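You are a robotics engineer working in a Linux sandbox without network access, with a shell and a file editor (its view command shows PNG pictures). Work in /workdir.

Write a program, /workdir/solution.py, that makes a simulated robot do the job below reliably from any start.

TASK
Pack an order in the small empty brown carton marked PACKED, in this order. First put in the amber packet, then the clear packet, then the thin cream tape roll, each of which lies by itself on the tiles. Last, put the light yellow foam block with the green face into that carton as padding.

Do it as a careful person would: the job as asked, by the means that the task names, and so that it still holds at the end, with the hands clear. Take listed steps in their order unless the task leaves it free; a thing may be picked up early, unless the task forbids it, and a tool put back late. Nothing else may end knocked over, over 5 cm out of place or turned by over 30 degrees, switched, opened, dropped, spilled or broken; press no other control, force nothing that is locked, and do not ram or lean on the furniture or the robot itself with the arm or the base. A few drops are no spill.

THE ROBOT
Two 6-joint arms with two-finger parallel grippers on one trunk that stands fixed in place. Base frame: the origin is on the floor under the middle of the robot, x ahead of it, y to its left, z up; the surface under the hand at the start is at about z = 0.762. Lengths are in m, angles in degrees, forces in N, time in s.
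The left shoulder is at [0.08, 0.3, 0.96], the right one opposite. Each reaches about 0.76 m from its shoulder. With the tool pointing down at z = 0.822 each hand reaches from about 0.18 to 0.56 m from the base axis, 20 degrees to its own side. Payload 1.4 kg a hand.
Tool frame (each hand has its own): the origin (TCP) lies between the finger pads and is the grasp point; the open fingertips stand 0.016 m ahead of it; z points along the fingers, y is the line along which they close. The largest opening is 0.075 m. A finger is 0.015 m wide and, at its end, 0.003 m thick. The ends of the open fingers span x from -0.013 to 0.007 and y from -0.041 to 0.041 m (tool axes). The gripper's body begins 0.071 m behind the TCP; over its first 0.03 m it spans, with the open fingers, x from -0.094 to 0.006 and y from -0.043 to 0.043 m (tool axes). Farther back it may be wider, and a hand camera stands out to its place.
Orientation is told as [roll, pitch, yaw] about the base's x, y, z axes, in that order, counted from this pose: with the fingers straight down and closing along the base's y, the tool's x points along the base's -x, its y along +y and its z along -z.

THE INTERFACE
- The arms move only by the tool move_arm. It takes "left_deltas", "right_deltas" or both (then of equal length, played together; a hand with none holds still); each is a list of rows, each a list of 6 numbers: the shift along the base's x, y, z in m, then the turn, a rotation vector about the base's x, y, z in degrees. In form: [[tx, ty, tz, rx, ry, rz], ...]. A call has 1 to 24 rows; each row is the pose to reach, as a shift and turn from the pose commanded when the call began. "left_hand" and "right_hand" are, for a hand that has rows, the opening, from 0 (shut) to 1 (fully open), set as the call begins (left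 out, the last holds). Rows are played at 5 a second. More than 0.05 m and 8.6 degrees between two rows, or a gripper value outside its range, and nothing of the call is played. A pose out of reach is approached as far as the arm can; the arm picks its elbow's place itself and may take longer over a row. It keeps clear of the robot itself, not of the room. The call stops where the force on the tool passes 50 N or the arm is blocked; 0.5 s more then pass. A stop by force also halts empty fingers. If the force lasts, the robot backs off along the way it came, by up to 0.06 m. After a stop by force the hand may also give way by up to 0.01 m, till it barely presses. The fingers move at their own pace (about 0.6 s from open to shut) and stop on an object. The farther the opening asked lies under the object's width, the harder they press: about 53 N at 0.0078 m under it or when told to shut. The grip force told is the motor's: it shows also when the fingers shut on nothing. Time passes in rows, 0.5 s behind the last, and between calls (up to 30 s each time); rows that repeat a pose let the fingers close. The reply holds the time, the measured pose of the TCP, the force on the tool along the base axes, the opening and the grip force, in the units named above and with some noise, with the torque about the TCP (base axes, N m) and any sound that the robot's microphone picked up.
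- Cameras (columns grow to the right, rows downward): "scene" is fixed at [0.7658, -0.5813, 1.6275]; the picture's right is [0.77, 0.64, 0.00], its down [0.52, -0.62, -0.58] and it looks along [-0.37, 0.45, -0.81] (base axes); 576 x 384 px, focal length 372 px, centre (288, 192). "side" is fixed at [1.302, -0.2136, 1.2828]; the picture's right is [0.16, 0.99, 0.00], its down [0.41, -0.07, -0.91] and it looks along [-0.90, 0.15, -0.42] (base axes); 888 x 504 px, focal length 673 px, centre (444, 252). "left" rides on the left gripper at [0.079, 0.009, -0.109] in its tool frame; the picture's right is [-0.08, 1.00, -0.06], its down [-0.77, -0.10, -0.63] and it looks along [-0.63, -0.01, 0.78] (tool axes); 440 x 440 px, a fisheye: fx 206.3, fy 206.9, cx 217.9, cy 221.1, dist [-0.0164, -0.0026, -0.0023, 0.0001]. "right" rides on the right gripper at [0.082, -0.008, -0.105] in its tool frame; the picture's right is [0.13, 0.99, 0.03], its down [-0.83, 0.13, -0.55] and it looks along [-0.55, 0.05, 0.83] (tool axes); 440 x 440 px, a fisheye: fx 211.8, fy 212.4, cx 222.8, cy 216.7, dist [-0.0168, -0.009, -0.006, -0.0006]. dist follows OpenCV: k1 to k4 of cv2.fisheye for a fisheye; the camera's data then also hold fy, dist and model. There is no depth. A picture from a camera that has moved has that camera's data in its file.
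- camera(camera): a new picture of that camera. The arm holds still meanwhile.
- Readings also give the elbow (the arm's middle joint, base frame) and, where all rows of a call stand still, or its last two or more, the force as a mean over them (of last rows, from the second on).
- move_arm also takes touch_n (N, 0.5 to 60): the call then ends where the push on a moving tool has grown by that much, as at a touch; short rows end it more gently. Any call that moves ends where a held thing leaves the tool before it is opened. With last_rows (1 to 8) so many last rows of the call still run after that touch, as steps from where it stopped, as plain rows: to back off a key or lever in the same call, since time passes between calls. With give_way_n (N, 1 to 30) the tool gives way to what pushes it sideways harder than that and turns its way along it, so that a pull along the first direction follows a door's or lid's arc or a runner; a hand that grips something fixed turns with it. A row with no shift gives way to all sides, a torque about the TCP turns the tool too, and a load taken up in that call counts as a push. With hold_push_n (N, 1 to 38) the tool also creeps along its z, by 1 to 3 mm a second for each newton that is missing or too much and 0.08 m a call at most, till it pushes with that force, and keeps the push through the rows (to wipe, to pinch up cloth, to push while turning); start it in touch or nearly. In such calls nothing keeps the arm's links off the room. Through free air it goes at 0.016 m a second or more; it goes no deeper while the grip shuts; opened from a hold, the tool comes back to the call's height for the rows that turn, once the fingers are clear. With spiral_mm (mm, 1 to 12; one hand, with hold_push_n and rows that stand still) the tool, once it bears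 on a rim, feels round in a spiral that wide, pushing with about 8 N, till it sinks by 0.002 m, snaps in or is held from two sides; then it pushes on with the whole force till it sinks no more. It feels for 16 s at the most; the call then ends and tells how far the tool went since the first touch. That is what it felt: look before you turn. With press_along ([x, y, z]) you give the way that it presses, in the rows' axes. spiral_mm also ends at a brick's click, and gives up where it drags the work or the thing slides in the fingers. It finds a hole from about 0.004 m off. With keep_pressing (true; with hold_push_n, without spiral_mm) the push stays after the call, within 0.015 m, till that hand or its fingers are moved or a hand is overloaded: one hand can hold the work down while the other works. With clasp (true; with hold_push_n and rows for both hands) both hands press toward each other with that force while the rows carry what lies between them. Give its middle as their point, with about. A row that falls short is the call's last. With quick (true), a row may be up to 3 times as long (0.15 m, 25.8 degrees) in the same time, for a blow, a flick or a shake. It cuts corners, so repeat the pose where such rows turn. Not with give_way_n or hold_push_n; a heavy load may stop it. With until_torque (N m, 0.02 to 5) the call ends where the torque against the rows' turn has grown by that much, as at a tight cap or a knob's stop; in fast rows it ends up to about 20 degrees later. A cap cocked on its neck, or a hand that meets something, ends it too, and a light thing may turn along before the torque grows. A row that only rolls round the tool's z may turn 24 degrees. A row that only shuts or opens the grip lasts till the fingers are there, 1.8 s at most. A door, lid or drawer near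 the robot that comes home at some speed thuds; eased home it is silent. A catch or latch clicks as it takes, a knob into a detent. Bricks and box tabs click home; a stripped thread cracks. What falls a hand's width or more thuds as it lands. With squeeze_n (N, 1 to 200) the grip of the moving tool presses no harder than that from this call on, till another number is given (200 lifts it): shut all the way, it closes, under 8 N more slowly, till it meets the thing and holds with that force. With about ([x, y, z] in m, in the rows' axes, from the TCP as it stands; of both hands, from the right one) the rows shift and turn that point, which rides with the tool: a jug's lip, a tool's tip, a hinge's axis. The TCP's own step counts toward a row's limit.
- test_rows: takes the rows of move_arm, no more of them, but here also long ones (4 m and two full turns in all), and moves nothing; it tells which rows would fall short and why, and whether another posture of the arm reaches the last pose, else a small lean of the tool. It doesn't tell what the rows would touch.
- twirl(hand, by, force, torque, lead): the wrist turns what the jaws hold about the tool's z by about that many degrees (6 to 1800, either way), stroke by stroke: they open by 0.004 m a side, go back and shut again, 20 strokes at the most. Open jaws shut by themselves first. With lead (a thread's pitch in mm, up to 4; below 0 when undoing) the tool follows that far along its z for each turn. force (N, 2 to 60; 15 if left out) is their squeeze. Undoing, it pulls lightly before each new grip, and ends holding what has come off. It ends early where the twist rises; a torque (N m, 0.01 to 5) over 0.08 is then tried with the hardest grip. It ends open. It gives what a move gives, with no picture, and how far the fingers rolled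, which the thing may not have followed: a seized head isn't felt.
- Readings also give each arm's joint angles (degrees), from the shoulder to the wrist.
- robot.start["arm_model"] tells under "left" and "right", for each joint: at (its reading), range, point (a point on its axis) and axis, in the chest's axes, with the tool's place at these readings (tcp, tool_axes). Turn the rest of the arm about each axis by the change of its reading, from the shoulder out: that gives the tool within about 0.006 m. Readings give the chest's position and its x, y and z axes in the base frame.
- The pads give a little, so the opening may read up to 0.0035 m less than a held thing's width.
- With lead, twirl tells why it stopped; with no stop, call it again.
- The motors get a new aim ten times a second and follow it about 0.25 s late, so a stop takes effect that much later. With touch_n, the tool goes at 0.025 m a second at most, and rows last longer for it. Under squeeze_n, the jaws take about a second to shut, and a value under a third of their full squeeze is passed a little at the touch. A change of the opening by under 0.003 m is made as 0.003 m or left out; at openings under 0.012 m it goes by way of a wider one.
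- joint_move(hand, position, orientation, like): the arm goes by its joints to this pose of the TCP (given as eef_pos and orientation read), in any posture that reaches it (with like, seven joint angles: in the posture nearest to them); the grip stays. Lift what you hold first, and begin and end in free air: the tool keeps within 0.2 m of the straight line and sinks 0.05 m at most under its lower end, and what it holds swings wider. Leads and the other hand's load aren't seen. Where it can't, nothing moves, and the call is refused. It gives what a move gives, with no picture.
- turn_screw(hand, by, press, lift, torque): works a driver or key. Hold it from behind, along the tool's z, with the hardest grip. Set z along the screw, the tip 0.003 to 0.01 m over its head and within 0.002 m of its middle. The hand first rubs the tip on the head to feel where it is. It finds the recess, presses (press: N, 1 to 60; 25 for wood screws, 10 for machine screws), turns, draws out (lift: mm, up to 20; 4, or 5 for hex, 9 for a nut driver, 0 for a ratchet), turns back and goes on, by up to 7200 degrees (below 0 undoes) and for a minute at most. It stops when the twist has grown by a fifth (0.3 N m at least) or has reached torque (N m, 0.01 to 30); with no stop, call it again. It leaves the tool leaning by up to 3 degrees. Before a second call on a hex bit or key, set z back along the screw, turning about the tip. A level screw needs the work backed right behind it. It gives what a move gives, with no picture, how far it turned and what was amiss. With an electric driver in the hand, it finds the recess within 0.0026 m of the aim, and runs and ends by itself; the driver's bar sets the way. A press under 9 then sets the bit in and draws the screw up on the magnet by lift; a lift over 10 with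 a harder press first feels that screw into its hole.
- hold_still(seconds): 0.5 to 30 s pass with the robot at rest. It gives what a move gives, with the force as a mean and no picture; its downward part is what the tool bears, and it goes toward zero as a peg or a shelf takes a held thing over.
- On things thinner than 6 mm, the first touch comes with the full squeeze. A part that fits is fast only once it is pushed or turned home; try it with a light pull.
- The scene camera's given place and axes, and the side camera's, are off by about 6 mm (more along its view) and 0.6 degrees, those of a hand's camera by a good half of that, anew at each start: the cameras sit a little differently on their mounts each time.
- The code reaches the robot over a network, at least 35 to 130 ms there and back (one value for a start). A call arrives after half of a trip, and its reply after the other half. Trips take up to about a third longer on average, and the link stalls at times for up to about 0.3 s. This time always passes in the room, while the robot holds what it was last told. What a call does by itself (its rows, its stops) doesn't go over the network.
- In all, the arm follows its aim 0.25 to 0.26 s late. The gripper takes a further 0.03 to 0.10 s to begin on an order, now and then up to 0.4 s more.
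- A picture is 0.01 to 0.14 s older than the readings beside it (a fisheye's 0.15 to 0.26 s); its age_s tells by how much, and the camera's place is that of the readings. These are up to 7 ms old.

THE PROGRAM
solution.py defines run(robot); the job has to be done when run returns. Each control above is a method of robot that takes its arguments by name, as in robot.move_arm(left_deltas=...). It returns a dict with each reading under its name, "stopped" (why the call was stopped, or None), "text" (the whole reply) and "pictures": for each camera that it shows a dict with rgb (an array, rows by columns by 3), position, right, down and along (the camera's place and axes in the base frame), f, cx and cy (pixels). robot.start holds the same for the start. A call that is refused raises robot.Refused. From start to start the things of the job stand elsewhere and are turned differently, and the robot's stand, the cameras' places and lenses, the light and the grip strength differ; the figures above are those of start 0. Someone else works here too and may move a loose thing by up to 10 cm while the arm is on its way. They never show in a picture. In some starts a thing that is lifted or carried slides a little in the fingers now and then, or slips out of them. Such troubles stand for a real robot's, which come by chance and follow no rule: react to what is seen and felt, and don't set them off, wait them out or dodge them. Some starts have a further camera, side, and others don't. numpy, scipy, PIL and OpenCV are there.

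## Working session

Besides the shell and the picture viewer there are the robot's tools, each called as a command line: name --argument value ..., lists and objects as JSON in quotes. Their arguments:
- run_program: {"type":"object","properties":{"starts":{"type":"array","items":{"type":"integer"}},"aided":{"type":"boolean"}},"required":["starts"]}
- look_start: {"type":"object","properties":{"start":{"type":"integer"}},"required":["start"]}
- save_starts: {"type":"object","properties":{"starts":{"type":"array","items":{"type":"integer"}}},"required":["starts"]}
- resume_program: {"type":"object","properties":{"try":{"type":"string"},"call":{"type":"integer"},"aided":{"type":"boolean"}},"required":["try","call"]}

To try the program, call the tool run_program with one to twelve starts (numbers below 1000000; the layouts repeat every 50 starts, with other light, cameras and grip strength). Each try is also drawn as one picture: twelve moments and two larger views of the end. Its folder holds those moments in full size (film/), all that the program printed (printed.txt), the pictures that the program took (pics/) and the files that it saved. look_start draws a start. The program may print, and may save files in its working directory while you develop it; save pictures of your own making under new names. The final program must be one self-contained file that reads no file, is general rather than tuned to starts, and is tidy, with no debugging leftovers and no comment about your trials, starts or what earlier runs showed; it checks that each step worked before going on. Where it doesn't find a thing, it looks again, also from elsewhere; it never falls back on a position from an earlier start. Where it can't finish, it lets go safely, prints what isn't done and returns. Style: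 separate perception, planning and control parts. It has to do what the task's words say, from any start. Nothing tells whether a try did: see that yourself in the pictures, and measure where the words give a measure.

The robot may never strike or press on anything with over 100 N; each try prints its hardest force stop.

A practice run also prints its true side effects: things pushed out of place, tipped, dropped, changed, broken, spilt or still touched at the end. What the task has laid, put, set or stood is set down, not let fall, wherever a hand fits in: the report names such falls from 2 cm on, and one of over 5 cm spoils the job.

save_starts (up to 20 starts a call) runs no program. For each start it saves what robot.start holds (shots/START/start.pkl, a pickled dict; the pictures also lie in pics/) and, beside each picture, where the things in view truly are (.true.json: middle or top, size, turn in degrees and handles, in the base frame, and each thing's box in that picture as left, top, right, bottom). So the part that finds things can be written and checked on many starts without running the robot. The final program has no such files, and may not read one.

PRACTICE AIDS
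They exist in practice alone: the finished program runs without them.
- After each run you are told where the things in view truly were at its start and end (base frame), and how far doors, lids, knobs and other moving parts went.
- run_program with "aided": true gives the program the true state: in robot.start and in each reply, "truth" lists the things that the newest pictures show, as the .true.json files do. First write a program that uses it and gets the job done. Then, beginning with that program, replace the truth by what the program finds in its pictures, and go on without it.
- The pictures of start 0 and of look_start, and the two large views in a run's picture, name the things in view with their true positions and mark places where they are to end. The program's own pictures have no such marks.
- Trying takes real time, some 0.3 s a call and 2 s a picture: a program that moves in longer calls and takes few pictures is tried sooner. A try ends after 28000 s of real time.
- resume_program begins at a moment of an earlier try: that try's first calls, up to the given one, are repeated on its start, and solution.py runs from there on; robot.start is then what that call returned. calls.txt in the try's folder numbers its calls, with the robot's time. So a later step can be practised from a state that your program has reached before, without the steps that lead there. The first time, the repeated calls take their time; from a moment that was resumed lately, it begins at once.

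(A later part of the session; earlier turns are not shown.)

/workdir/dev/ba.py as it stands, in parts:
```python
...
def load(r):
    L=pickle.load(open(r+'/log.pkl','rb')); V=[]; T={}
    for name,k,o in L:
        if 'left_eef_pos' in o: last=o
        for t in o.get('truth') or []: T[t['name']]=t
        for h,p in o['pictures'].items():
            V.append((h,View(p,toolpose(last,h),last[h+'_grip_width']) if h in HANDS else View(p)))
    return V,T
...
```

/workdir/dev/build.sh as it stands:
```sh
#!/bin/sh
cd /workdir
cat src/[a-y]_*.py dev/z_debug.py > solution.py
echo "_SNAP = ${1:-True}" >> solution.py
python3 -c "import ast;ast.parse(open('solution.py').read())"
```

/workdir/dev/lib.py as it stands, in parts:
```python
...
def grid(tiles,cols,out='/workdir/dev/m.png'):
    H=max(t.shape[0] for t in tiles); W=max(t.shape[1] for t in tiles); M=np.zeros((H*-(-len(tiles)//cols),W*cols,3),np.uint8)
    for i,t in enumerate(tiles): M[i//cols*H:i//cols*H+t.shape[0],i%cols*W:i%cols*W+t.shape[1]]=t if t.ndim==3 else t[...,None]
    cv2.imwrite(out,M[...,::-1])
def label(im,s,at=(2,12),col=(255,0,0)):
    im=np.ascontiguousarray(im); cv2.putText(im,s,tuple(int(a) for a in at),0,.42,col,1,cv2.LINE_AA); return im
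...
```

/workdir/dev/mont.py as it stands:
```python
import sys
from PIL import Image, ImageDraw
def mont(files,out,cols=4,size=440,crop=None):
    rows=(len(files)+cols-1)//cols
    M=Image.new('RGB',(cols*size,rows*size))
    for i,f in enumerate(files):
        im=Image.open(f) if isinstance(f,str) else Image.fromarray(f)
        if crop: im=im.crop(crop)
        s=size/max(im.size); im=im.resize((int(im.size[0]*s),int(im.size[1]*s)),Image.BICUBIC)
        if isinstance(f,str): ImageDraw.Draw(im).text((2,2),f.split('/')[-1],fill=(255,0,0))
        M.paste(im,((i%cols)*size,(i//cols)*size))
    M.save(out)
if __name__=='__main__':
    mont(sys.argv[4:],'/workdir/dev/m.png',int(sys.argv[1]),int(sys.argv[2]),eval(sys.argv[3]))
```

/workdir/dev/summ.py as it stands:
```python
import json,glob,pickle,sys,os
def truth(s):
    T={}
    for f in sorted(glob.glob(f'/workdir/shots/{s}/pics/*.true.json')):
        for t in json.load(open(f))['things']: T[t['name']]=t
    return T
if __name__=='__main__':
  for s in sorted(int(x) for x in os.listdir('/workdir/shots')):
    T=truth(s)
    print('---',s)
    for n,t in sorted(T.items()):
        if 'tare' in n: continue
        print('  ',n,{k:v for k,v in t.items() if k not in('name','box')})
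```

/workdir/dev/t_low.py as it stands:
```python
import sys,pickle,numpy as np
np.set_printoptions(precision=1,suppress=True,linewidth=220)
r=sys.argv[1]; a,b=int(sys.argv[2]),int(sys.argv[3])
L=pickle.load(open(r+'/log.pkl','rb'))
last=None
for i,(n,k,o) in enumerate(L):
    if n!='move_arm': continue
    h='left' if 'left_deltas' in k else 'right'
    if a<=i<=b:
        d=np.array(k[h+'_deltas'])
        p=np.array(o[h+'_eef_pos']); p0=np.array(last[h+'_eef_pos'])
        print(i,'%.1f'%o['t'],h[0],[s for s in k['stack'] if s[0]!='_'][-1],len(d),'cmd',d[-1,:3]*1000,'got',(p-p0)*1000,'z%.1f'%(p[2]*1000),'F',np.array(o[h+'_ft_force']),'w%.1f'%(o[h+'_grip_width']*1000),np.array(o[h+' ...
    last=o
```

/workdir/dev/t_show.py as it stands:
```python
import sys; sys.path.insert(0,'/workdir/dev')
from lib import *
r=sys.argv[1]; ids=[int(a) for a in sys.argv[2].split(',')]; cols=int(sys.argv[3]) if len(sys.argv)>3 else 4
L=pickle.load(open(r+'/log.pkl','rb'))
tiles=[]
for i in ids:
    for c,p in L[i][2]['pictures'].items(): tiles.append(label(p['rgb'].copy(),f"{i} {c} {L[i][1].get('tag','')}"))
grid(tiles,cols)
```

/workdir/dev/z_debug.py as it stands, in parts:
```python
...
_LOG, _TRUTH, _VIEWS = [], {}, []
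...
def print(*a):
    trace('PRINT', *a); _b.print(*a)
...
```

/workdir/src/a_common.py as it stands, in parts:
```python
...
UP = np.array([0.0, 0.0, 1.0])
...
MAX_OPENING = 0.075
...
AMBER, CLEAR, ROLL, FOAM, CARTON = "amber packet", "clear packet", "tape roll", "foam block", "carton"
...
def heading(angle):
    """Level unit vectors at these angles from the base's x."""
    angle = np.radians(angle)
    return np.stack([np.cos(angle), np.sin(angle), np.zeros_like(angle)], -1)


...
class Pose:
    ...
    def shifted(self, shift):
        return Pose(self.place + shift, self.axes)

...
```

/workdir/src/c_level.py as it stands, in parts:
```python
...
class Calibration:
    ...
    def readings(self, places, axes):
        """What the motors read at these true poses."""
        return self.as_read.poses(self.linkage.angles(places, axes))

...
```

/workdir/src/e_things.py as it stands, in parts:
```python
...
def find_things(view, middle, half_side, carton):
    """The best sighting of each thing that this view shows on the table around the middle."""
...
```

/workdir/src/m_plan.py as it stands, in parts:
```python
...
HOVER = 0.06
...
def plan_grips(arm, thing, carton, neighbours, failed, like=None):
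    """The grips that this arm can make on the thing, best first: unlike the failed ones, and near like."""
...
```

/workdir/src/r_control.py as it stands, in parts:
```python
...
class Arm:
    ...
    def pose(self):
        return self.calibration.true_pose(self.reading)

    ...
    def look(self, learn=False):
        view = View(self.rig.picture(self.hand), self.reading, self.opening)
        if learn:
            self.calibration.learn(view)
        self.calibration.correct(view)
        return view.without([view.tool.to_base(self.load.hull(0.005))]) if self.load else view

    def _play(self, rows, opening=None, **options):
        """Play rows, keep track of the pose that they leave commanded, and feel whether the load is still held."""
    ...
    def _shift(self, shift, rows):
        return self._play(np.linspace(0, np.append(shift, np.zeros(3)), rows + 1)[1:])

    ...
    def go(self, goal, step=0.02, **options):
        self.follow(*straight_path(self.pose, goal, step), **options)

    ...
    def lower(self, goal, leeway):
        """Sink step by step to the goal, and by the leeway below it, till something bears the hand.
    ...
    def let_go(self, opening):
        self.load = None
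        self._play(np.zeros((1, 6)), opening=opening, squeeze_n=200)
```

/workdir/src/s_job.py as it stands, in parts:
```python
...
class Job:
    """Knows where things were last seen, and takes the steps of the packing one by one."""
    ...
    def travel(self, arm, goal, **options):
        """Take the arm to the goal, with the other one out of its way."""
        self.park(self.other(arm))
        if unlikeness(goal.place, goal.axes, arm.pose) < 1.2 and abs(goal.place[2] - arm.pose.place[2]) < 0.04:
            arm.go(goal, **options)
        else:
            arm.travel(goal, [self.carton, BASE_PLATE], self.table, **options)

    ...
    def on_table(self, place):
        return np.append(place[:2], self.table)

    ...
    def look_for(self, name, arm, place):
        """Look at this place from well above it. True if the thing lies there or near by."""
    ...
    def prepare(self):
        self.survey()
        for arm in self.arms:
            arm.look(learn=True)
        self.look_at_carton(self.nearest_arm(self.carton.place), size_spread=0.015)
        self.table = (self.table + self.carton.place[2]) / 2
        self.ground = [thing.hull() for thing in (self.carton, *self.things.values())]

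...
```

View /workdir/runs/008_start10/film.png

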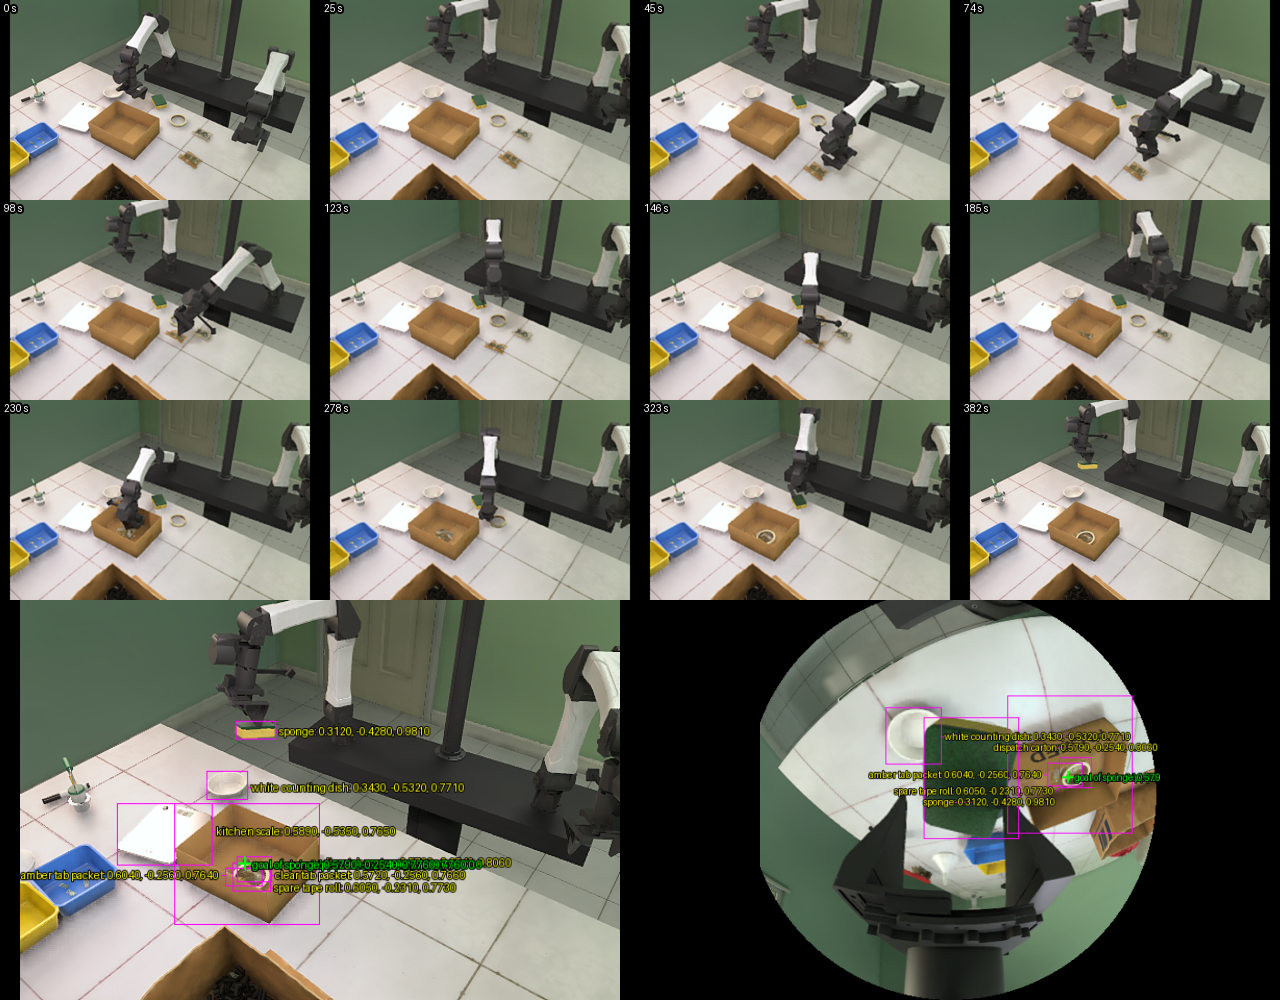

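```bash
cd /workdir && python3 dev/t_show.py runs/008_start10 186,196,200,211,215,15,25,30,47,51 5; python3 dev/t_low.py runs/008_start10 187 199 | cut -c1-170;  python3 dev/t_low.py runs/008_start10 24 28 | cut -c1-170; grep -e '\] aim' -e look_for runs/008_start10/out.txt | sed -n 4,10p | cut -c1-330
```

```text
187 326.8 r move 4 cmd [  0.7  -0.5 -20.1] got [  1.2  -0.6 -18.5] z811.9 F [-0.6  0.7  2. ] w74.7 [  9.5 136.1  34.2] 
188 327.7 r move 2 cmd [-1.2 -0.3 -7. ] got [-1.4  0.2 -8.3] z803.6 F [0.4 0.7 2.6] w74.7 [ 10.7 137.1  32.1] 
189 328.7 r move 2 cmd [-0.5 -0.4 -7. ] got [-0.9 -0.3 -6.5] z797.1 F [-1.8  0.2  1.6] w74.7 [ 11.8 137.9  30.2] 
190 329.6 r move 2 cmd [-0.  -0.2 -7. ] got [ 1.  -0.2 -6.7] z790.4 F [ 0.2 -0.2  1.9] w74.7 [ 13.2 138.2  28.5] 
191 330.7 r move 2 cmd [-0.5 -0.1 -7. ] got [-0.5 -0.1 -7.7] z782.7 F [0.  0.3 1.7] w74.7 [ 14.6 138.9  26.3] 
192 331.6 r move 2 cmd [-0.2 -0.1 -7. ] got [ 0.7  0.4 -6.7] z776.0 F [-0.3  0.8  1.2] w74.7 [ 16.2 139.1  24.6] 
193 332.6 r move 2 cmd [-0.6 -0.2 -7. ] got [-0.5 -0.3 -4.1] z771.9 F [ 0.1 -0.5  5.4] w74.7 [ 16.9 139.5  23.5] 
194 333.5 r move 2 cmd [-0.3 -0.1 -7. ] got [-0.2  0.4 -0.3] z771.6 F [-0.6  0.1 14.9] w74.7 [ 17.  139.5  23.4] 
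195 334.3 r move 1 cmd [0.  0.  6.7] got [ 0.2 -0.5  0.3] z771.9 F [1.6 1.1 6.6] w74.7 [ 16.9 139.5  23.5] 
197 335.9 r move 1 cmd [0. 0. 0.] got [-2.1  0.6 -0.5] z771.4 F [0.2 1.4 6.1] w61.4 [ 17.  139.5  23.7] 
198 336.9 r move 2 cmd [0. 0. 0.] got [0. 0. 0.] z771.4 F [0.6 0.9 5.7] w61.4 [ 17.  139.5  23.7] 
199 338.6 r move 6 cmd [ 1.9  2.  50.1] got [-2.2 -0.9 41.6] z813.0 F [ 1.8  1.6 -3.1] w52.5 [  8.8 136.7  35.1] 
24 45.1 l move 1 cmd [ 0.   0.  12.5] got [0.1 0.4 0.9] z782.0 F [-3.9  0.8  2. ] w75.1 [65.6 49.5 56.5] 
26 50.4 l move 1 cmd [0. 0. 0.] got [ 3.9 -0.5 -0.3] z781.7 F [-9.   3.3  1. ] w0.7 [66.4 48.3 56.5] 
27 51.3 l move 2 cmd [0. 0. 0.] got [ 0.2 -0.3  0.3] z782.0 F [-1.2  0.2  0.6] w0.7 [66.3 48.3 56.4] 
28 52.9 l move 1 cmd [0. 0. 0.] got [-29.    6.9  -0.6] z781.4 F [-1.3 -0.2  6.7] w74.4 [66.  48.4 63.5] 
[30 61] look_for left <tape  0.351 -0.091 0.758 y0 s0.44 err 9 -2 y0> <foam  0.277 -0.238 0.760 y44 s0.79 err 8 19 y-8> <clear 0.388 0.060 0.758 y83 s0.61 err 25 -3 y-2> <amber 0.637 0.065 0.758 y77 s1.00 err 11 -2 y-1>
[32 64] look_for left <tape  0.351 -0.091 0.758 y0 s0.44 err 9 -2 y0> <foam  0.277 -0.238 0.760 y44 s0.79 err 8 19 y-8> <clear 0.388 0.060 0.758 y83 s0.61 err 25 -3 y-2> <amber 0.640 0.068 0.758 y80 s1.00 err 14 1 y2>
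[34 69] aim <amber 0.654 0.073 0.758 y79 s1.00 err 28 6 y1> miss 16.8 cost 14.7
[37 77] aim <amber 0.655 0.073 0.758 y79 s1.00 err 29 6 y1> miss 2.4 cost 10.7
[68 123] look_for right <tape  0.342 -0.088 0.758 y0 s0.67 err -0 1 y0> <foam  0.277 -0.238 0.760 y44 s0.79 err 8 19 y-8> <clear 0.366 0.066 0.758 y85 s1.00 err 3 3 y-0> <amber 0.508 -0.005 0.758 y93 s1.00 err -1 0 y2>
[70 128] aim <amber 0.508 -0.003 0.758 y92 s0.98 err -1 2 y1> miss 0.9 cost 1.5
[71 128] aim <amber 0.507 -0.004 0.758 y93 s0.97 err -2 1 y2> miss 1.8 cost 1.5
```

View /workdir/dev/m.png

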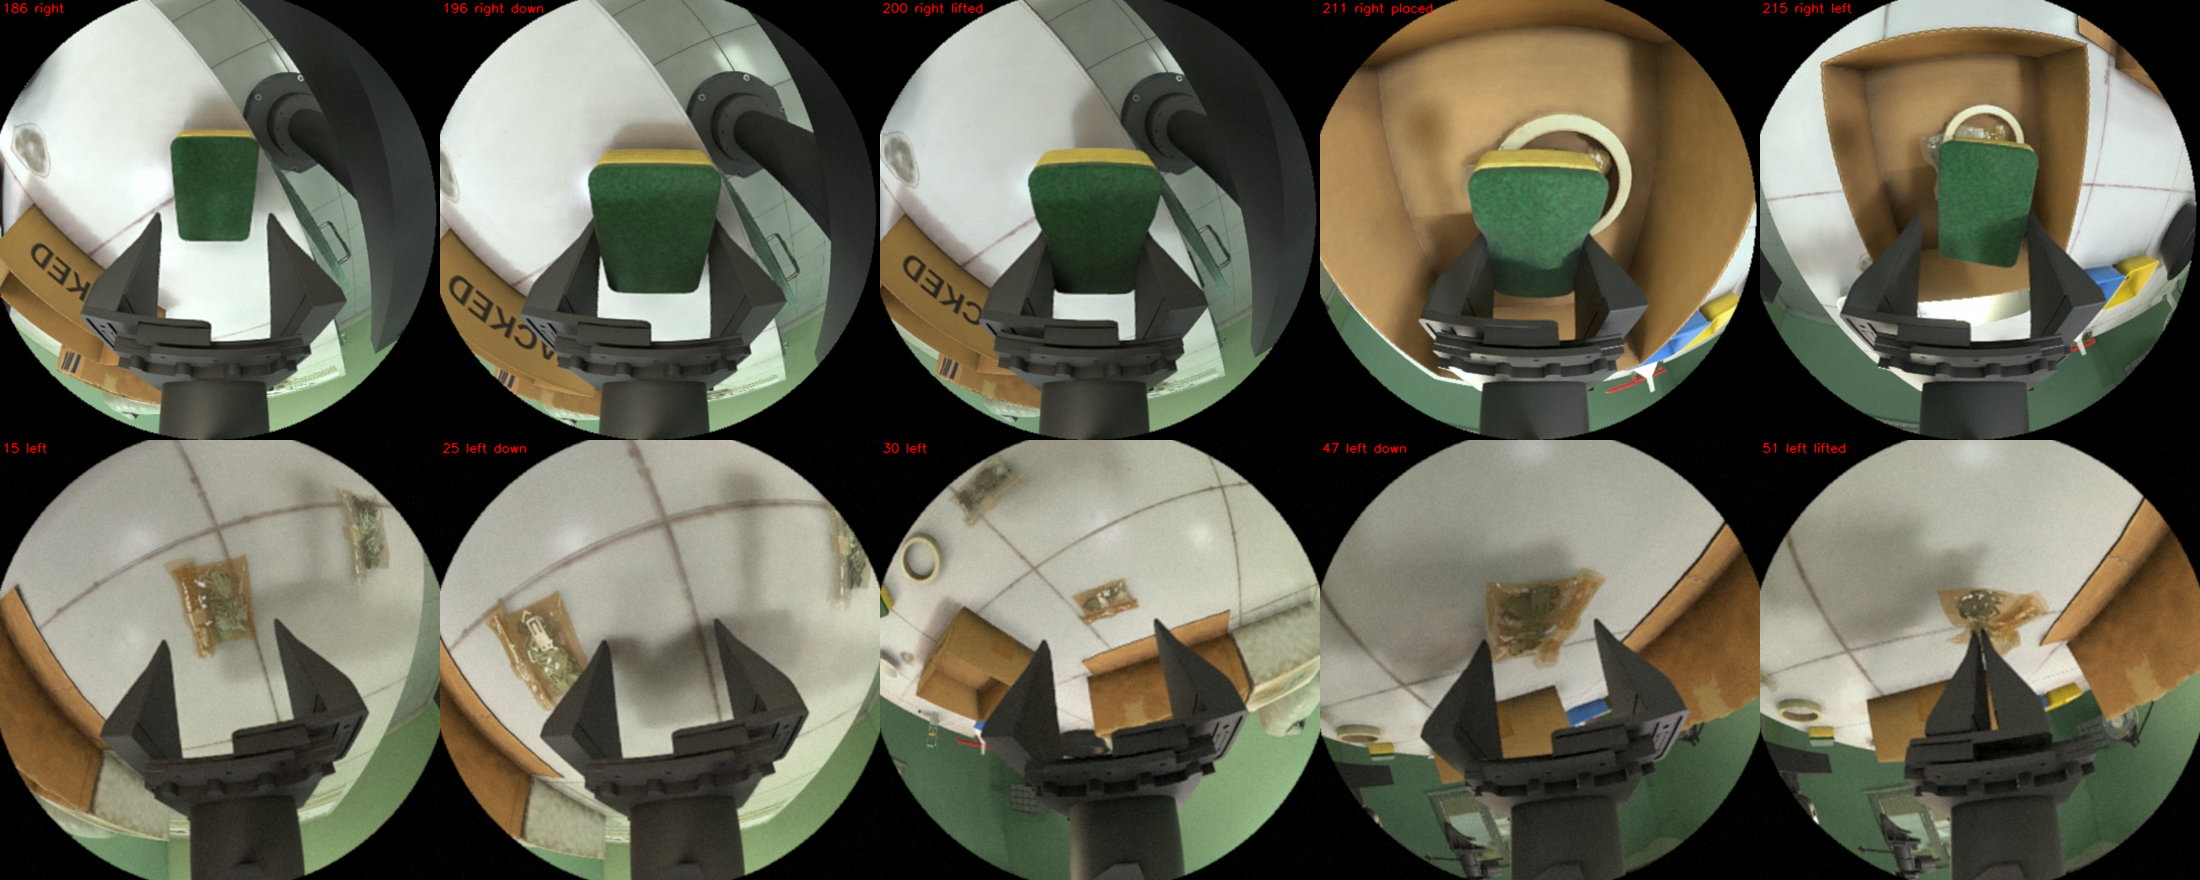

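```bash
cd /workdir && python3 dev/t_low.py runs/008_start10 205 216 | cut -c1-170; sed -n 208,218p runs/008_start10/calls.txt | cut -c1-150; cat > solution.py <<'EOF'
import numpy as np, pickle
def run(robot):
    L=[]
    def pic(tag):
        o=robot.camera(camera='right'); L.append(('camera',{'tag':tag},o))
        t=[t for t in o.get('truth',[]) if t['name']=='sponge']
        print(tag,t and t[0]['centre'])
    def mv(d,n=1,**k):
        o=robot.move_arm(right_deltas=np.linspace(0,np.r_[d,0,0,0],n+1)[1:].tolist(),**k); print(np.round(o['right_eef_pos'],3),o['right_grip_width'],o['stopped'],end=' ')
    mv([0,0,0],right_hand=1.0,squeeze_n=200); pic('open')
    for i in range(5):
        mv([0,0,.013],2); pic('up%d'%i)
    pickle.dump(L,open('log.pkl','wb'))
EOF
```

```text
205 351.5 r move 11 cmd [   0.1   -0.  -113.5] got [   4.2    0.7 -100.9] z801.9 F [-1.  -0.8  0.9] w52.5 [68.6 38.3 72.8] 
206 352.4 r move 2 cmd [-1.  -0.7 -7. ] got [ 0.1 -1.  -5.2] z796.7 F [-0.5  1.6  1.7] w52.5 [68.5 39.6 71.5] 
207 353.4 r move 2 cmd [-1.1 -0.2 -7. ] got [ 0.6 -0.4 -5.3] z791.4 F [12.2  1.6  3.1] w52.5 [68.4 41.1 69.8] 
208 354.3 r move 2 cmd [-1.4  0.  -7. ] got [ 0.4  0.3 -2.4] z789.0 F [-4.2 -0.1  4. ] w52.5 [68.1 42.3 68.6] 
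209 355.3 r move 2 cmd [-0. -0. -7.] got [ 1.4  0.5 -0.3] z788.7 F [3.6 1.  6.3] w52.5 [68.1 42.4 68.1] 
210 356.0 r move 1 cmd [ 0.   0.  11.4] got [-0.5  0.4  0.5] z789.2 F [ 0.5 -0.2  2.5] w52.5 [68.  42.4 68.3] 
212 357.1 r move 1 cmd [0. 0. 0.] got [-1.8 -0.5 -0.9] z788.3 F [-5.9  0.6  1.5] w75.1 [68.5 41.6 69.2] 
213 358.2 r move 3 cmd [ 3.5  0.8 20.6] got [-2.   0.9 10.4] z798.7 F [-13.2  -0.9   0.2] w75.1 [69.1 38.  73.2] 
214 361.0 r move 11 cmd [ -0.1   0.  109.5] got [ -0.8  -1.4 100.2] z898.9 F [ 1.6  0.8 -0.7] w75.1 [56.5 40.  77.4] 
216 364.8 r move 16 cmd [-273.2 -179.3  111.5] got [-272.1 -180.3  117.8] z1016.7 F [ 3.9 -0.3  0.8] w75.1 [-1.5 96.9 70.4] 
208 354.3 s move_arm
209 355.3 s move_arm
210 356.0 s move_arm
211 356.1 s camera
212 357.1 s move_arm
213 358.2 s move_arm
214 361.0 s move_arm
215 361.0 s camera
216 364.8 s move_arm
217 364.9 s camera
218 364.9 s camera
```

resume_program --try "008_start10" --call 211 --aided true

```text
start 10: the program ran to its end; ended at 362 s after 12 calls; force stops 0; side effects: sponge is still touched; picture: runs/009_start10/film.png
truly, at the start (base frame, m): amber tab packet middle [0.537, 0.089, 0.764], turned -103.0 degrees; dispatch carton middle [0.57, -0.259, 0.806], turned -90.0 degrees; clear tab packet middle [0.363, 0.063, 0.764], turned -95.0 degrees; spare tape roll middle [0.342, -0.089, 0.763], turned -114.0 degrees; sponge middle [0.269, -0.257, 0.772]; white counting dish middle [0.343, -0.532, 0.771], turned -83.0 degrees; kitchen scale middle [0.589, -0.535, 0.765], turned -79.0 degrees; kitchen scale tare button middle [0.52, -0.607, 0.775], slid to -0.0 (shut 0.0, open 0.002)
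truly, at the end (base frame, m): amber tab packet middle [0.604, -0.256, 0.764]; dispatch carton middle [0.578, -0.255, 0.806], turned -89.0 degrees; clear tab packet middle [0.572, -0.257, 0.766]; spare tape roll middle [0.604, -0.232, 0.774], turned 164.0 degrees; sponge middle [0.583, -0.254, 0.808], turned -99.0 degrees; kitchen scale middle [0.589, -0.535, 0.765], turned -79.0 degrees; white counting dish middle [0.343, -0.532, 0.771], turned -83.0 degrees; carton flap middle [0.802, 0.089, 0.758], turned to -0.1 degrees (shut 0.0, open 80.0); blue tub middle [0.845, -0.571, 0.783], turned -100.0 degrees
truly, parts that move: kitchen scale tare button slides from 0 (shut) to 2 (open) mm: -0 at the start, -0 to -0 on the way, -0 at the end; carton flap turns from 0 (shut) to 80 (open) degrees: -0.1 at the start, -0.1 to -0.1 on the way, -0.1 at the end; right goods cupboard door turns from 0 (shut) to 100 (open) degrees: 9.1 at the start, 9.1 to 9.1 on the way, 9.1 at the end
[ 0.579 -0.254  0.788] 0.0751 None open [0.587, -0.255, 0.797]
[ 0.575 -0.254  0.792] 0.0751 None up0 [0.582, -0.254, 0.798]
[ 0.573 -0.253  0.801] 0.0751 None up1 [0.58, -0.254, 0.798]
[ 0.573 -0.254  0.812] 0.0751 None up2 [0.579, -0.254, 0.798]
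[ 0.573 -0.253  0.826] 0.0751 None up3 [0.579, -0.254, 0.798]
[ 0.574 -0.254  0.843] 0.0751 None up4 [0.583, -0.254, 0.808]
```

```bash
cd /workdir/dev && python3 - <<'EOF'
from lib import *
L=pickle.load(open('/workdir/runs/009_start10/log.pkl','rb'))
grid([label(cv2.resize(np.uint8(o['pictures']['right']['rgb'])[100:330,110:340],None,fx=2.4,fy=2.4,interpolation=cv2.INTER_CUBIC),k['tag']) for n,k,o in L],3)
EOF
```

```text
(no output)
```

View /workdir/dev/m.png

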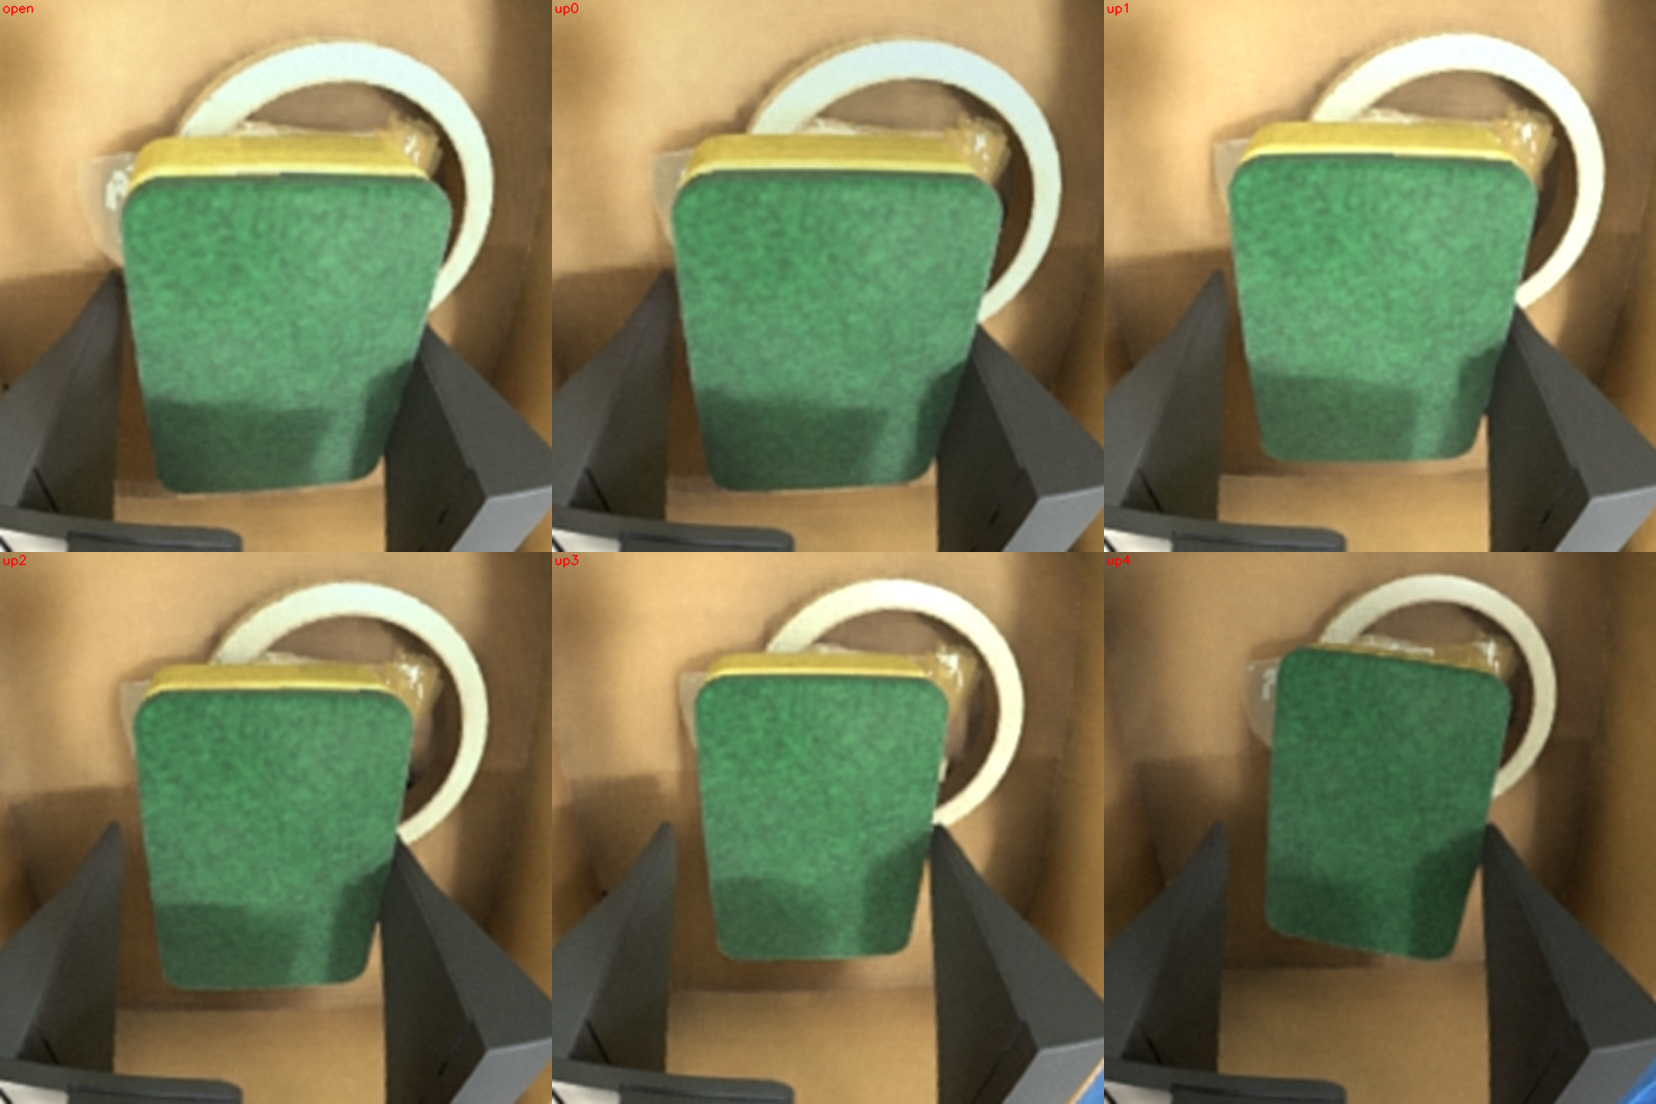

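```bash
cd /workdir && cat > dev/e5.py <<'EOF'
def _run(robot):
    job=Job(robot); job.prepare(); arm=job.arms[1]; rng=np.random.default_rng(1)
    job.look_for(FOAM,arm,job.things[FOAM].place)
    grip=plan_grips(arm.linkage,job.things[FOAM],job.carton,[],[])[0]
    job.travel(arm,grip.pose.shifted(HOVER*UP))
    for k in range(20):
        sq=(4,8,4,14)[k%4]; pressed=k%4==1; along=rng.uniform(-.012,.012)
        th=find_things(arm.look(),job.on_table(job.things[FOAM].place),.18,job.carton).get(FOAM)
        if th is None: print('lost'); return
        job.things[FOAM]=th
        grip=plan_grips(arm.linkage,th,job.carton,[],[],like=grip.pose)[0]; pose=grip.pose.shifted(along*heading(th.yaw))
        arm.go(pose.shifted(.04*UP),.01); arm.lower(pose,.02); z=arm.pose.place[2]
        if not pressed:
            while arm.pose.place[2]<z+.003: arm._shift(.004*UP,1)
        t0=arm.rig.readings['t']; arm._play(np.zeros((1,6)),opening=0.,squeeze_n=sq); w0=arm.opening; t1=arm.rig.readings['t']; arm._play(np.zeros((2,6)))
        arm._shift(.03*UP,3); w1=arm.opening; arm._shift(-.03*UP,3)
        arm.let_go(MAX_OPENING); arm._shift(.065*UP,6); arm.look()
        h=_TRUTH['sponge']['centre'][2]-job.table
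        print(f'sq {sq} pressed {pressed} along {along*1000:.0f} w {w0} {w1} t {t1-t0:.1f} h {h*1000:.0f}')
        if h>.024: print('STUCK',len(_LOG)-1); return
EOF
dev/build.sh False; cat dev/e5.py >> solution.py
```

```text
(no output)
```

run_program --starts '[10,3,6]' --aided true

```text
start 10: the program ran to its end; ended at 420 s after 403 calls; force stops 0; side effects: none; picture: runs/010_start10/film.png
truly, at the start (base frame, m): amber tab packet middle [0.537, 0.089, 0.764], turned -103.0 degrees; dispatch carton middle [0.57, -0.259, 0.806], turned -90.0 degrees; clear tab packet middle [0.363, 0.063, 0.764], turned -95.0 degrees; spare tape roll middle [0.342, -0.089, 0.763], turned -114.0 degrees; sponge middle [0.269, -0.257, 0.772]; white counting dish middle [0.343, -0.532, 0.771], turned -83.0 degrees; kitchen scale middle [0.589, -0.535, 0.765], turned -79.0 degrees; kitchen scale tare button middle [0.52, -0.607, 0.775], slid to -0.0 (shut 0.0, open 0.002)
truly, at the end (base frame, m): amber tab packet middle [0.537, 0.089, 0.764], turned -103.0 degrees; dispatch carton middle [0.57, -0.259, 0.806], turned -90.0 degrees; clear tab packet middle [0.363, 0.063, 0.764], turned -95.0 degrees; spare tape roll middle [0.342, -0.089, 0.763], turned -114.0 degrees; sponge middle [0.323, -0.227, 0.772]; white counting dish middle [0.343, -0.532, 0.771], turned -83.0 degrees; kitchen scale middle [0.589, -0.535, 0.765], turned -79.0 degrees
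truly, parts that move: kitchen scale tare button slides from 0 (shut) to 2 (open) mm: -0 at the start, -0 to -0 on the way, -0 at the end; right goods cupboard door turns from 0 (shut) to 100 (open) degrees: 9.1 at the start, 9.1 to 9.1 on the way, 9.1 at the end
sq 4 pressed False along 0 w 0.0581 0.0581 t 1.9 h 14
sq 8 pressed True along 11 w 0.0573 0.0518 t 2.0 h 14
sq 4 pressed False along -9 w 0.0596 0.0596 t 1.7 h 14
sq 14 pressed False along 11 w 0.0411 0.0392 t 3.2 h 14
sq 4 pressed False along -5 w 0.0585 0.0585 t 1.5 h 14
sq 8 pressed True along -2 w 0.0596 0.0533 t 1.7 h 14
sq 4 pressed False along 8 w 0.0573 0.0573 t 1.8 h 14
sq 14 pressed False along -2 w 0.0437 0.0403 t 3.0 h 14
sq 4 pressed False along 1 w 0.0581 0.0581 t 1.8 h 14
sq 8 pressed True along -11 w 0.0618 0.0551 t 1.8 h 14
sq 4 pressed False along 6 w 0.0581 0.0581 t 1.6 h 14
sq 14 pressed False along 1 w 0.0425 0.0407 t 3.5 h 14
sq 4 pressed False along -4 w 0.0596 0.0596 t 1.7 h 14
sq 8 pressed True along 7 w 0.0588 0.0533 t 1.8 h 14
sq 4 pressed False along -5 w 0.0581 0.0618 t 1.6 h 14
sq 14 pressed False along -1 w 0.0407 0.0389 t 3.7 h 14
sq 4 pressed False along -9 w 0.0596 0.0596 t 1.8 h 14
sq 8 pressed True along -2 w 0.0588 0.0548 t 1.7 h 14
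sq 4 pressed False along -7 w 0.0581 0.0581 t 1.6 h 14
sq 14 pressed False along -6 w 0.0437 0.0422 t 3.1 h 14

start 3: the program ran to its end; ended at 418 s after 400 calls; force stops 0; side effects: none; picture: runs/010_start3/film.png
truly, at the start (base frame, m): amber tab packet middle [0.491, 0.107, 0.767], turned -109.0 degrees; dispatch carton middle [0.557, -0.173, 0.808], turned 85.0 degrees; clear tab packet middle [0.341, 0.084, 0.767], turned -80.0 degrees; spare tape roll middle [0.325, -0.092, 0.765], turned -103.0 degrees; sponge middle [0.335, -0.374, 0.774]; kitchen scale middle [0.526, -0.489, 0.767], turned -65.0 degrees; kitchen scale tare button middle [0.475, -0.576, 0.776], slid to -0.0 (shut 0.0, open 0.002); white counting dish middle [0.241, -0.538, 0.774], turned -146.0 degrees; carton flap middle [0.769, 0.114, 0.76], turned to -0.1 degrees (shut 0.0, open 80.0)
truly, at the end (base frame, m): amber tab packet middle [0.491, 0.107, 0.767], turned -109.0 degrees; dispatch carton middle [0.557, -0.173, 0.808], turned 85.0 degrees; clear tab packet middle [0.341, 0.084, 0.767], turned -80.0 degrees; spare tape roll middle [0.325, -0.092, 0.765], turned -103.0 degrees; sponge middle [0.3, -0.415, 0.774]; white counting dish middle [0.241, -0.538, 0.774], turned -146.0 degrees; kitchen scale tare button middle [0.475, -0.576, 0.776], slid to -0.0 (shut 0.0, open 0.002); kitchen scale middle [0.526, -0.489, 0.767], turned -65.0 degrees
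truly, parts that move: kitchen scale tare button slides from 0 (shut) to 2 (open) mm: -0 at the start, -0 to -0 on the way, -0 at the end; carton flap turns from 0 (shut) to 80 (open) degrees: -0.1 at the start, -0.1 to -0.1 on the way, -0.1 at the end; top right drawer slides from 0 (shut) to 380 (open) mm: 0 at the start, 0 to 0 on the way, 0 at the end
sq 4 pressed False along 0 w 0.0584 0.0581 t 1.6 h 17
sq 8 pressed True along 11 w 0.0563 0.0518 t 2.0 h 17
sq 4 pressed False along -9 w 0.0598 0.0598 t 1.7 h 17
sq 14 pressed False along 11 w 0.0444 0.0416 t 3.2 h 17
sq 4 pressed False along -5 w 0.0595 0.0595 t 1.8 h 17
sq 8 pressed True along -2 w 0.0595 0.0532 t 2.0 h 17
sq 4 pressed False along 8 w 0.0584 0.0584 t 1.7 h 17
sq 14 pressed False along -2 w 0.043 0.0403 t 3.2 h 17
sq 4 pressed False along 1 w 0.0581 0.0581 t 1.8 h 17
sq 8 pressed True along -11 w 0.0542 0.0493 t 1.9 h 17
sq 4 pressed False along 6 w 0.0584 0.0584 t 1.7 h 17
sq 14 pressed False along 1 w 0.0413 0.0385 t 3.3 h 17
sq 4 pressed False along -4 w 0.0584 0.0584 t 1.6 h 17
sq 8 pressed True along 7 w 0.0584 0.0553 t 1.8 h 17
sq 4 pressed False along -5 w 0.0584 0.0584 t 1.8 h 17
sq 14 pressed False along -1 w 0.0423 0.0395 t 3.4 h 17
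sq 4 pressed False along -9 w 0.0595 0.0595 t 1.7 h 17
sq 8 pressed True along -2 w 0.0595 0.0539 t 1.7 h 17
sq 4 pressed False along -7 w 0.0598 0.0598 t 1.8 h 17
sq 14 pressed False along -6 w 0.0434 0.0406 t 3.2 h 17

start 6: the program ran to its end; ended at 433 s after 423 calls; force stops 0; side effects: none; picture: runs/010_start6/film.png
truly, at the start (base frame, m): amber tab packet middle [0.52, 0.105, 0.765], turned -112.0 degrees; dispatch carton middle [0.629, -0.175, 0.806], turned 94.0 degrees; clear tab packet middle [0.378, 0.079, 0.765], turned -81.0 degrees; spare tape roll middle [0.351, -0.078, 0.763], turned -77.0 degrees; sponge middle [0.344, -0.279, 0.772]; white counting dish middle [0.293, -0.465, 0.772], turned -101.0 degrees; kitchen scale middle [0.526, -0.527, 0.765], turned -92.0 degrees; kitchen scale tare button middle [0.44, -0.579, 0.774], slid to -0.0 (shut 0.0, open 0.002)
truly, at the end (base frame, m): amber tab packet middle [0.52, 0.105, 0.765], turned -112.0 degrees; dispatch carton middle [0.629, -0.175, 0.806], turned 94.0 degrees; clear tab packet middle [0.378, 0.079, 0.765], turned -81.0 degrees; spare tape roll middle [0.351, -0.078, 0.763], turned -77.0 degrees; sponge middle [0.455, -0.278, 0.772]; white counting dish middle [0.293, -0.465, 0.772], turned -101.0 degrees; kitchen scale middle [0.526, -0.527, 0.765], turned -92.0 degrees; kitchen scale tare button middle [0.44, -0.579, 0.774], slid to -0.0 (shut 0.0, open 0.002)
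truly, parts that move: kitchen scale tare button slides from 0 (shut) to 2 (open) mm: -0 at the start, -0 to -0 on the way, -0 at the end; right goods cupboard door turns from 0 (shut) to 100 (open) degrees: 0 at the start, 0 to 0 on the way, 0 at the end
sq 4 pressed False along 0 w 0.0581 0.058 t 1.7 h 14
sq 8 pressed True along 11 w 0.0546 0.0512 t 1.9 h 14
sq 4 pressed False along -9 w 0.0581 0.0581 t 1.5 h 14
sq 14 pressed False along 11 w 0.0415 0.0399 t 3.1 h 14
sq 4 pressed False along -5 w 0.0597 0.0597 t 1.8 h 14
sq 8 pressed True along -2 w 0.057 0.0537 t 2.2 h 14
sq 4 pressed False along 8 w 0.0595 0.0595 t 1.7 h 14
sq 14 pressed False along -2 w 0.0417 0.0401 t 3.7 h 14
sq 4 pressed False along 1 w 0.0583 0.0581 t 1.6 h 14
sq 8 pressed True along -11 w 0.0568 0.0536 t 2.1 h 14
sq 4 pressed False along 6 w 0.0593 0.0593 t 1.7 h 14
sq 14 pressed False along 1 w 0.0398 0.0382 t 3.3 h 14
sq 4 pressed False along -4 w 0.0583 0.0583 t 1.5 h 14
sq 8 pressed True along 7 w 0.0542 0.0542 t 2.0 h 14
sq 4 pressed False along -5 w 0.0581 0.0581 t 1.9 h 14
sq 14 pressed False along -1 w 0.0377 0.0445 t 3.6 h 14
sq 4 pressed False along -9 w 0.0581 0.0581 t 1.9 h 14
sq 8 pressed True along -2 w 0.0537 0.0536 t 2.0 h 14
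sq 4 pressed False along -7 w 0.0593 0.0593 t 1.8 h 14
sq 14 pressed False along -6 w 0.0377 0.036 t 3.5 h 14
```

```bash
cd /workdir && cat > dev/e6.py <<'EOF'
import numpy as np, pickle
def run(robot):
    L=[]
    def pic(tag):
        o=robot.camera(camera='right'); L.append(('camera',{'tag':tag},o))
        t=[t for t in o.get('truth',[]) if t['name']=='sponge']
        print(tag,t and t[0]['centre']); return t and t[0]['centre'][2]
    def mv(d,n=1,**k):
        o=robot.move_arm(right_deltas=np.linspace(0,np.r_[d,0,0,0],n+1)[1:].tolist(),**k); print(o['right_grip_width'],o['stopped'] or '',end=' ')
    mv([0,0,0],right_hand=1.0,squeeze_n=200)
    mv([0,0,.075],7); pic('up')
    mv([0,0,0],right_hand=0.0,squeeze_n=200); pic('shut')
    mv([0,0,0],right_hand=1.0,squeeze_n=200); z=pic('open')
    if z>.805:
        robot.move_arm(right_deltas=[[0,0,0,0,0,a] for a in (11,-11,11,-11,0,0)]); z=pic('rolled')
    if z>.805:
        robot.move_arm(right_deltas=[[0,0,a,0,0,0] for a in (.04,0,.04,0,.04,0,0)]); z=pic('shaken')
    pickle.dump(L,open('log.pkl','wb'))
EOF
cp dev/e6.py solution.py
```

```text
(no output)
```

resume_program --try "008_start10" --call 211 --aided true

```text
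start 10: the program ran to its end; ended at 362 s after 7 calls; force stops 0; side effects: none; picture: runs/011_start10/film.png
truly, at the start (base frame, m): amber tab packet middle [0.537, 0.089, 0.764], turned -103.0 degrees; dispatch carton middle [0.57, -0.259, 0.806], turned -90.0 degrees; clear tab packet middle [0.363, 0.063, 0.764], turned -95.0 degrees; spare tape roll middle [0.342, -0.089, 0.763], turned -114.0 degrees; sponge middle [0.269, -0.257, 0.772]; white counting dish middle [0.343, -0.532, 0.771], turned -83.0 degrees; kitchen scale middle [0.589, -0.535, 0.765], turned -79.0 degrees; kitchen scale tare button middle [0.52, -0.607, 0.775], slid to -0.0 (shut 0.0, open 0.002)
truly, at the end (base frame, m): amber tab packet middle [0.603, -0.256, 0.764]; dispatch carton middle [0.579, -0.254, 0.806], turned -89.0 degrees; clear tab packet middle [0.572, -0.256, 0.766]; spare tape roll middle [0.605, -0.231, 0.773], turned 164.0 degrees; sponge middle [0.552, -0.261, 0.794], turned -99.0 degrees; kitchen scale middle [0.589, -0.535, 0.765], turned -79.0 degrees; white counting dish middle [0.343, -0.532, 0.771], turned -83.0 degrees; blue tub middle [0.845, -0.571, 0.783], turned -100.0 degrees; carton flap middle [0.802, 0.089, 0.758], turned to -0.1 degrees (shut 0.0, open 80.0)
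truly, parts that move: kitchen scale tare button slides from 0 (shut) to 2 (open) mm: -0 at the start, -0 to -0 on the way, -0 at the end; carton flap turns from 0 (shut) to 80 (open) degrees: -0.1 at the start, -0.1 to -0.1 on the way, -0.1 at the end
0.0751  0.0751  up [0.552, -0.261, 0.794]
0.0  shut [0.552, -0.261, 0.794]
0.0747  open [0.552, -0.261, 0.794]
```

```bash
cd /workdir && sed -i 's/    mv(\[0,0,0\],right_hand=1.0,squeeze_n=200)$/    pic("start")/; s/mv(\[0,0,.075\],7)/mv([0,0,-.045],4)/' dev/e6.py && cp dev/e6.py solution.py && sed -n 10,14p solution.py
```

```text
    pic("start")
    mv([0,0,-.045],4); pic('up')
    mv([0,0,0],right_hand=0.0,squeeze_n=200); pic('shut')
    mv([0,0,0],right_hand=1.0,squeeze_n=200); z=pic('open')
    if z>.805:
```

resume_program --try "008_start10" --call 214 --aided true

```text
start 10: the program ran to its end; ended at 365 s after 7 calls; force stops 0; side effects: none; picture: runs/012_start10/film.png
truly, at the start (base frame, m): amber tab packet middle [0.537, 0.089, 0.764], turned -103.0 degrees; dispatch carton middle [0.57, -0.259, 0.806], turned -90.0 degrees; clear tab packet middle [0.363, 0.063, 0.764], turned -95.0 degrees; spare tape roll middle [0.342, -0.089, 0.763], turned -114.0 degrees; sponge middle [0.269, -0.257, 0.772]; white counting dish middle [0.343, -0.532, 0.771], turned -83.0 degrees; kitchen scale middle [0.589, -0.535, 0.765], turned -79.0 degrees; kitchen scale tare button middle [0.52, -0.607, 0.775], slid to -0.0 (shut 0.0, open 0.002)
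truly, at the end (base frame, m): amber tab packet middle [0.604, -0.256, 0.764]; dispatch carton middle [0.579, -0.254, 0.806], turned -89.0 degrees; clear tab packet middle [0.572, -0.256, 0.766]; spare tape roll middle [0.605, -0.231, 0.773], turned 164.0 degrees; sponge middle [0.562, -0.257, 0.798], turned -71.0 degrees; kitchen scale middle [0.589, -0.535, 0.765], turned -79.0 degrees; white counting dish middle [0.343, -0.532, 0.771], turned -83.0 degrees; blue tub middle [0.845, -0.571, 0.783], turned -100.0 degrees; carton flap middle [0.802, 0.089, 0.758], turned to -0.1 degrees (shut 0.0, open 80.0)
truly, parts that move: kitchen scale tare button slides from 0 (shut) to 2 (open) mm: -0 at the start, -0 to -0 on the way, -0 at the end; carton flap turns from 0 (shut) to 80 (open) degrees: -0.1 at the start, -0.1 to -0.1 on the way, -0.1 at the end
start [0.59, -0.254, 0.865]
0.0751  up [0.592, -0.255, 0.827]
0.0  shut [0.57, -0.253, 0.813]
0.0751  open [0.562, -0.257, 0.798]
```

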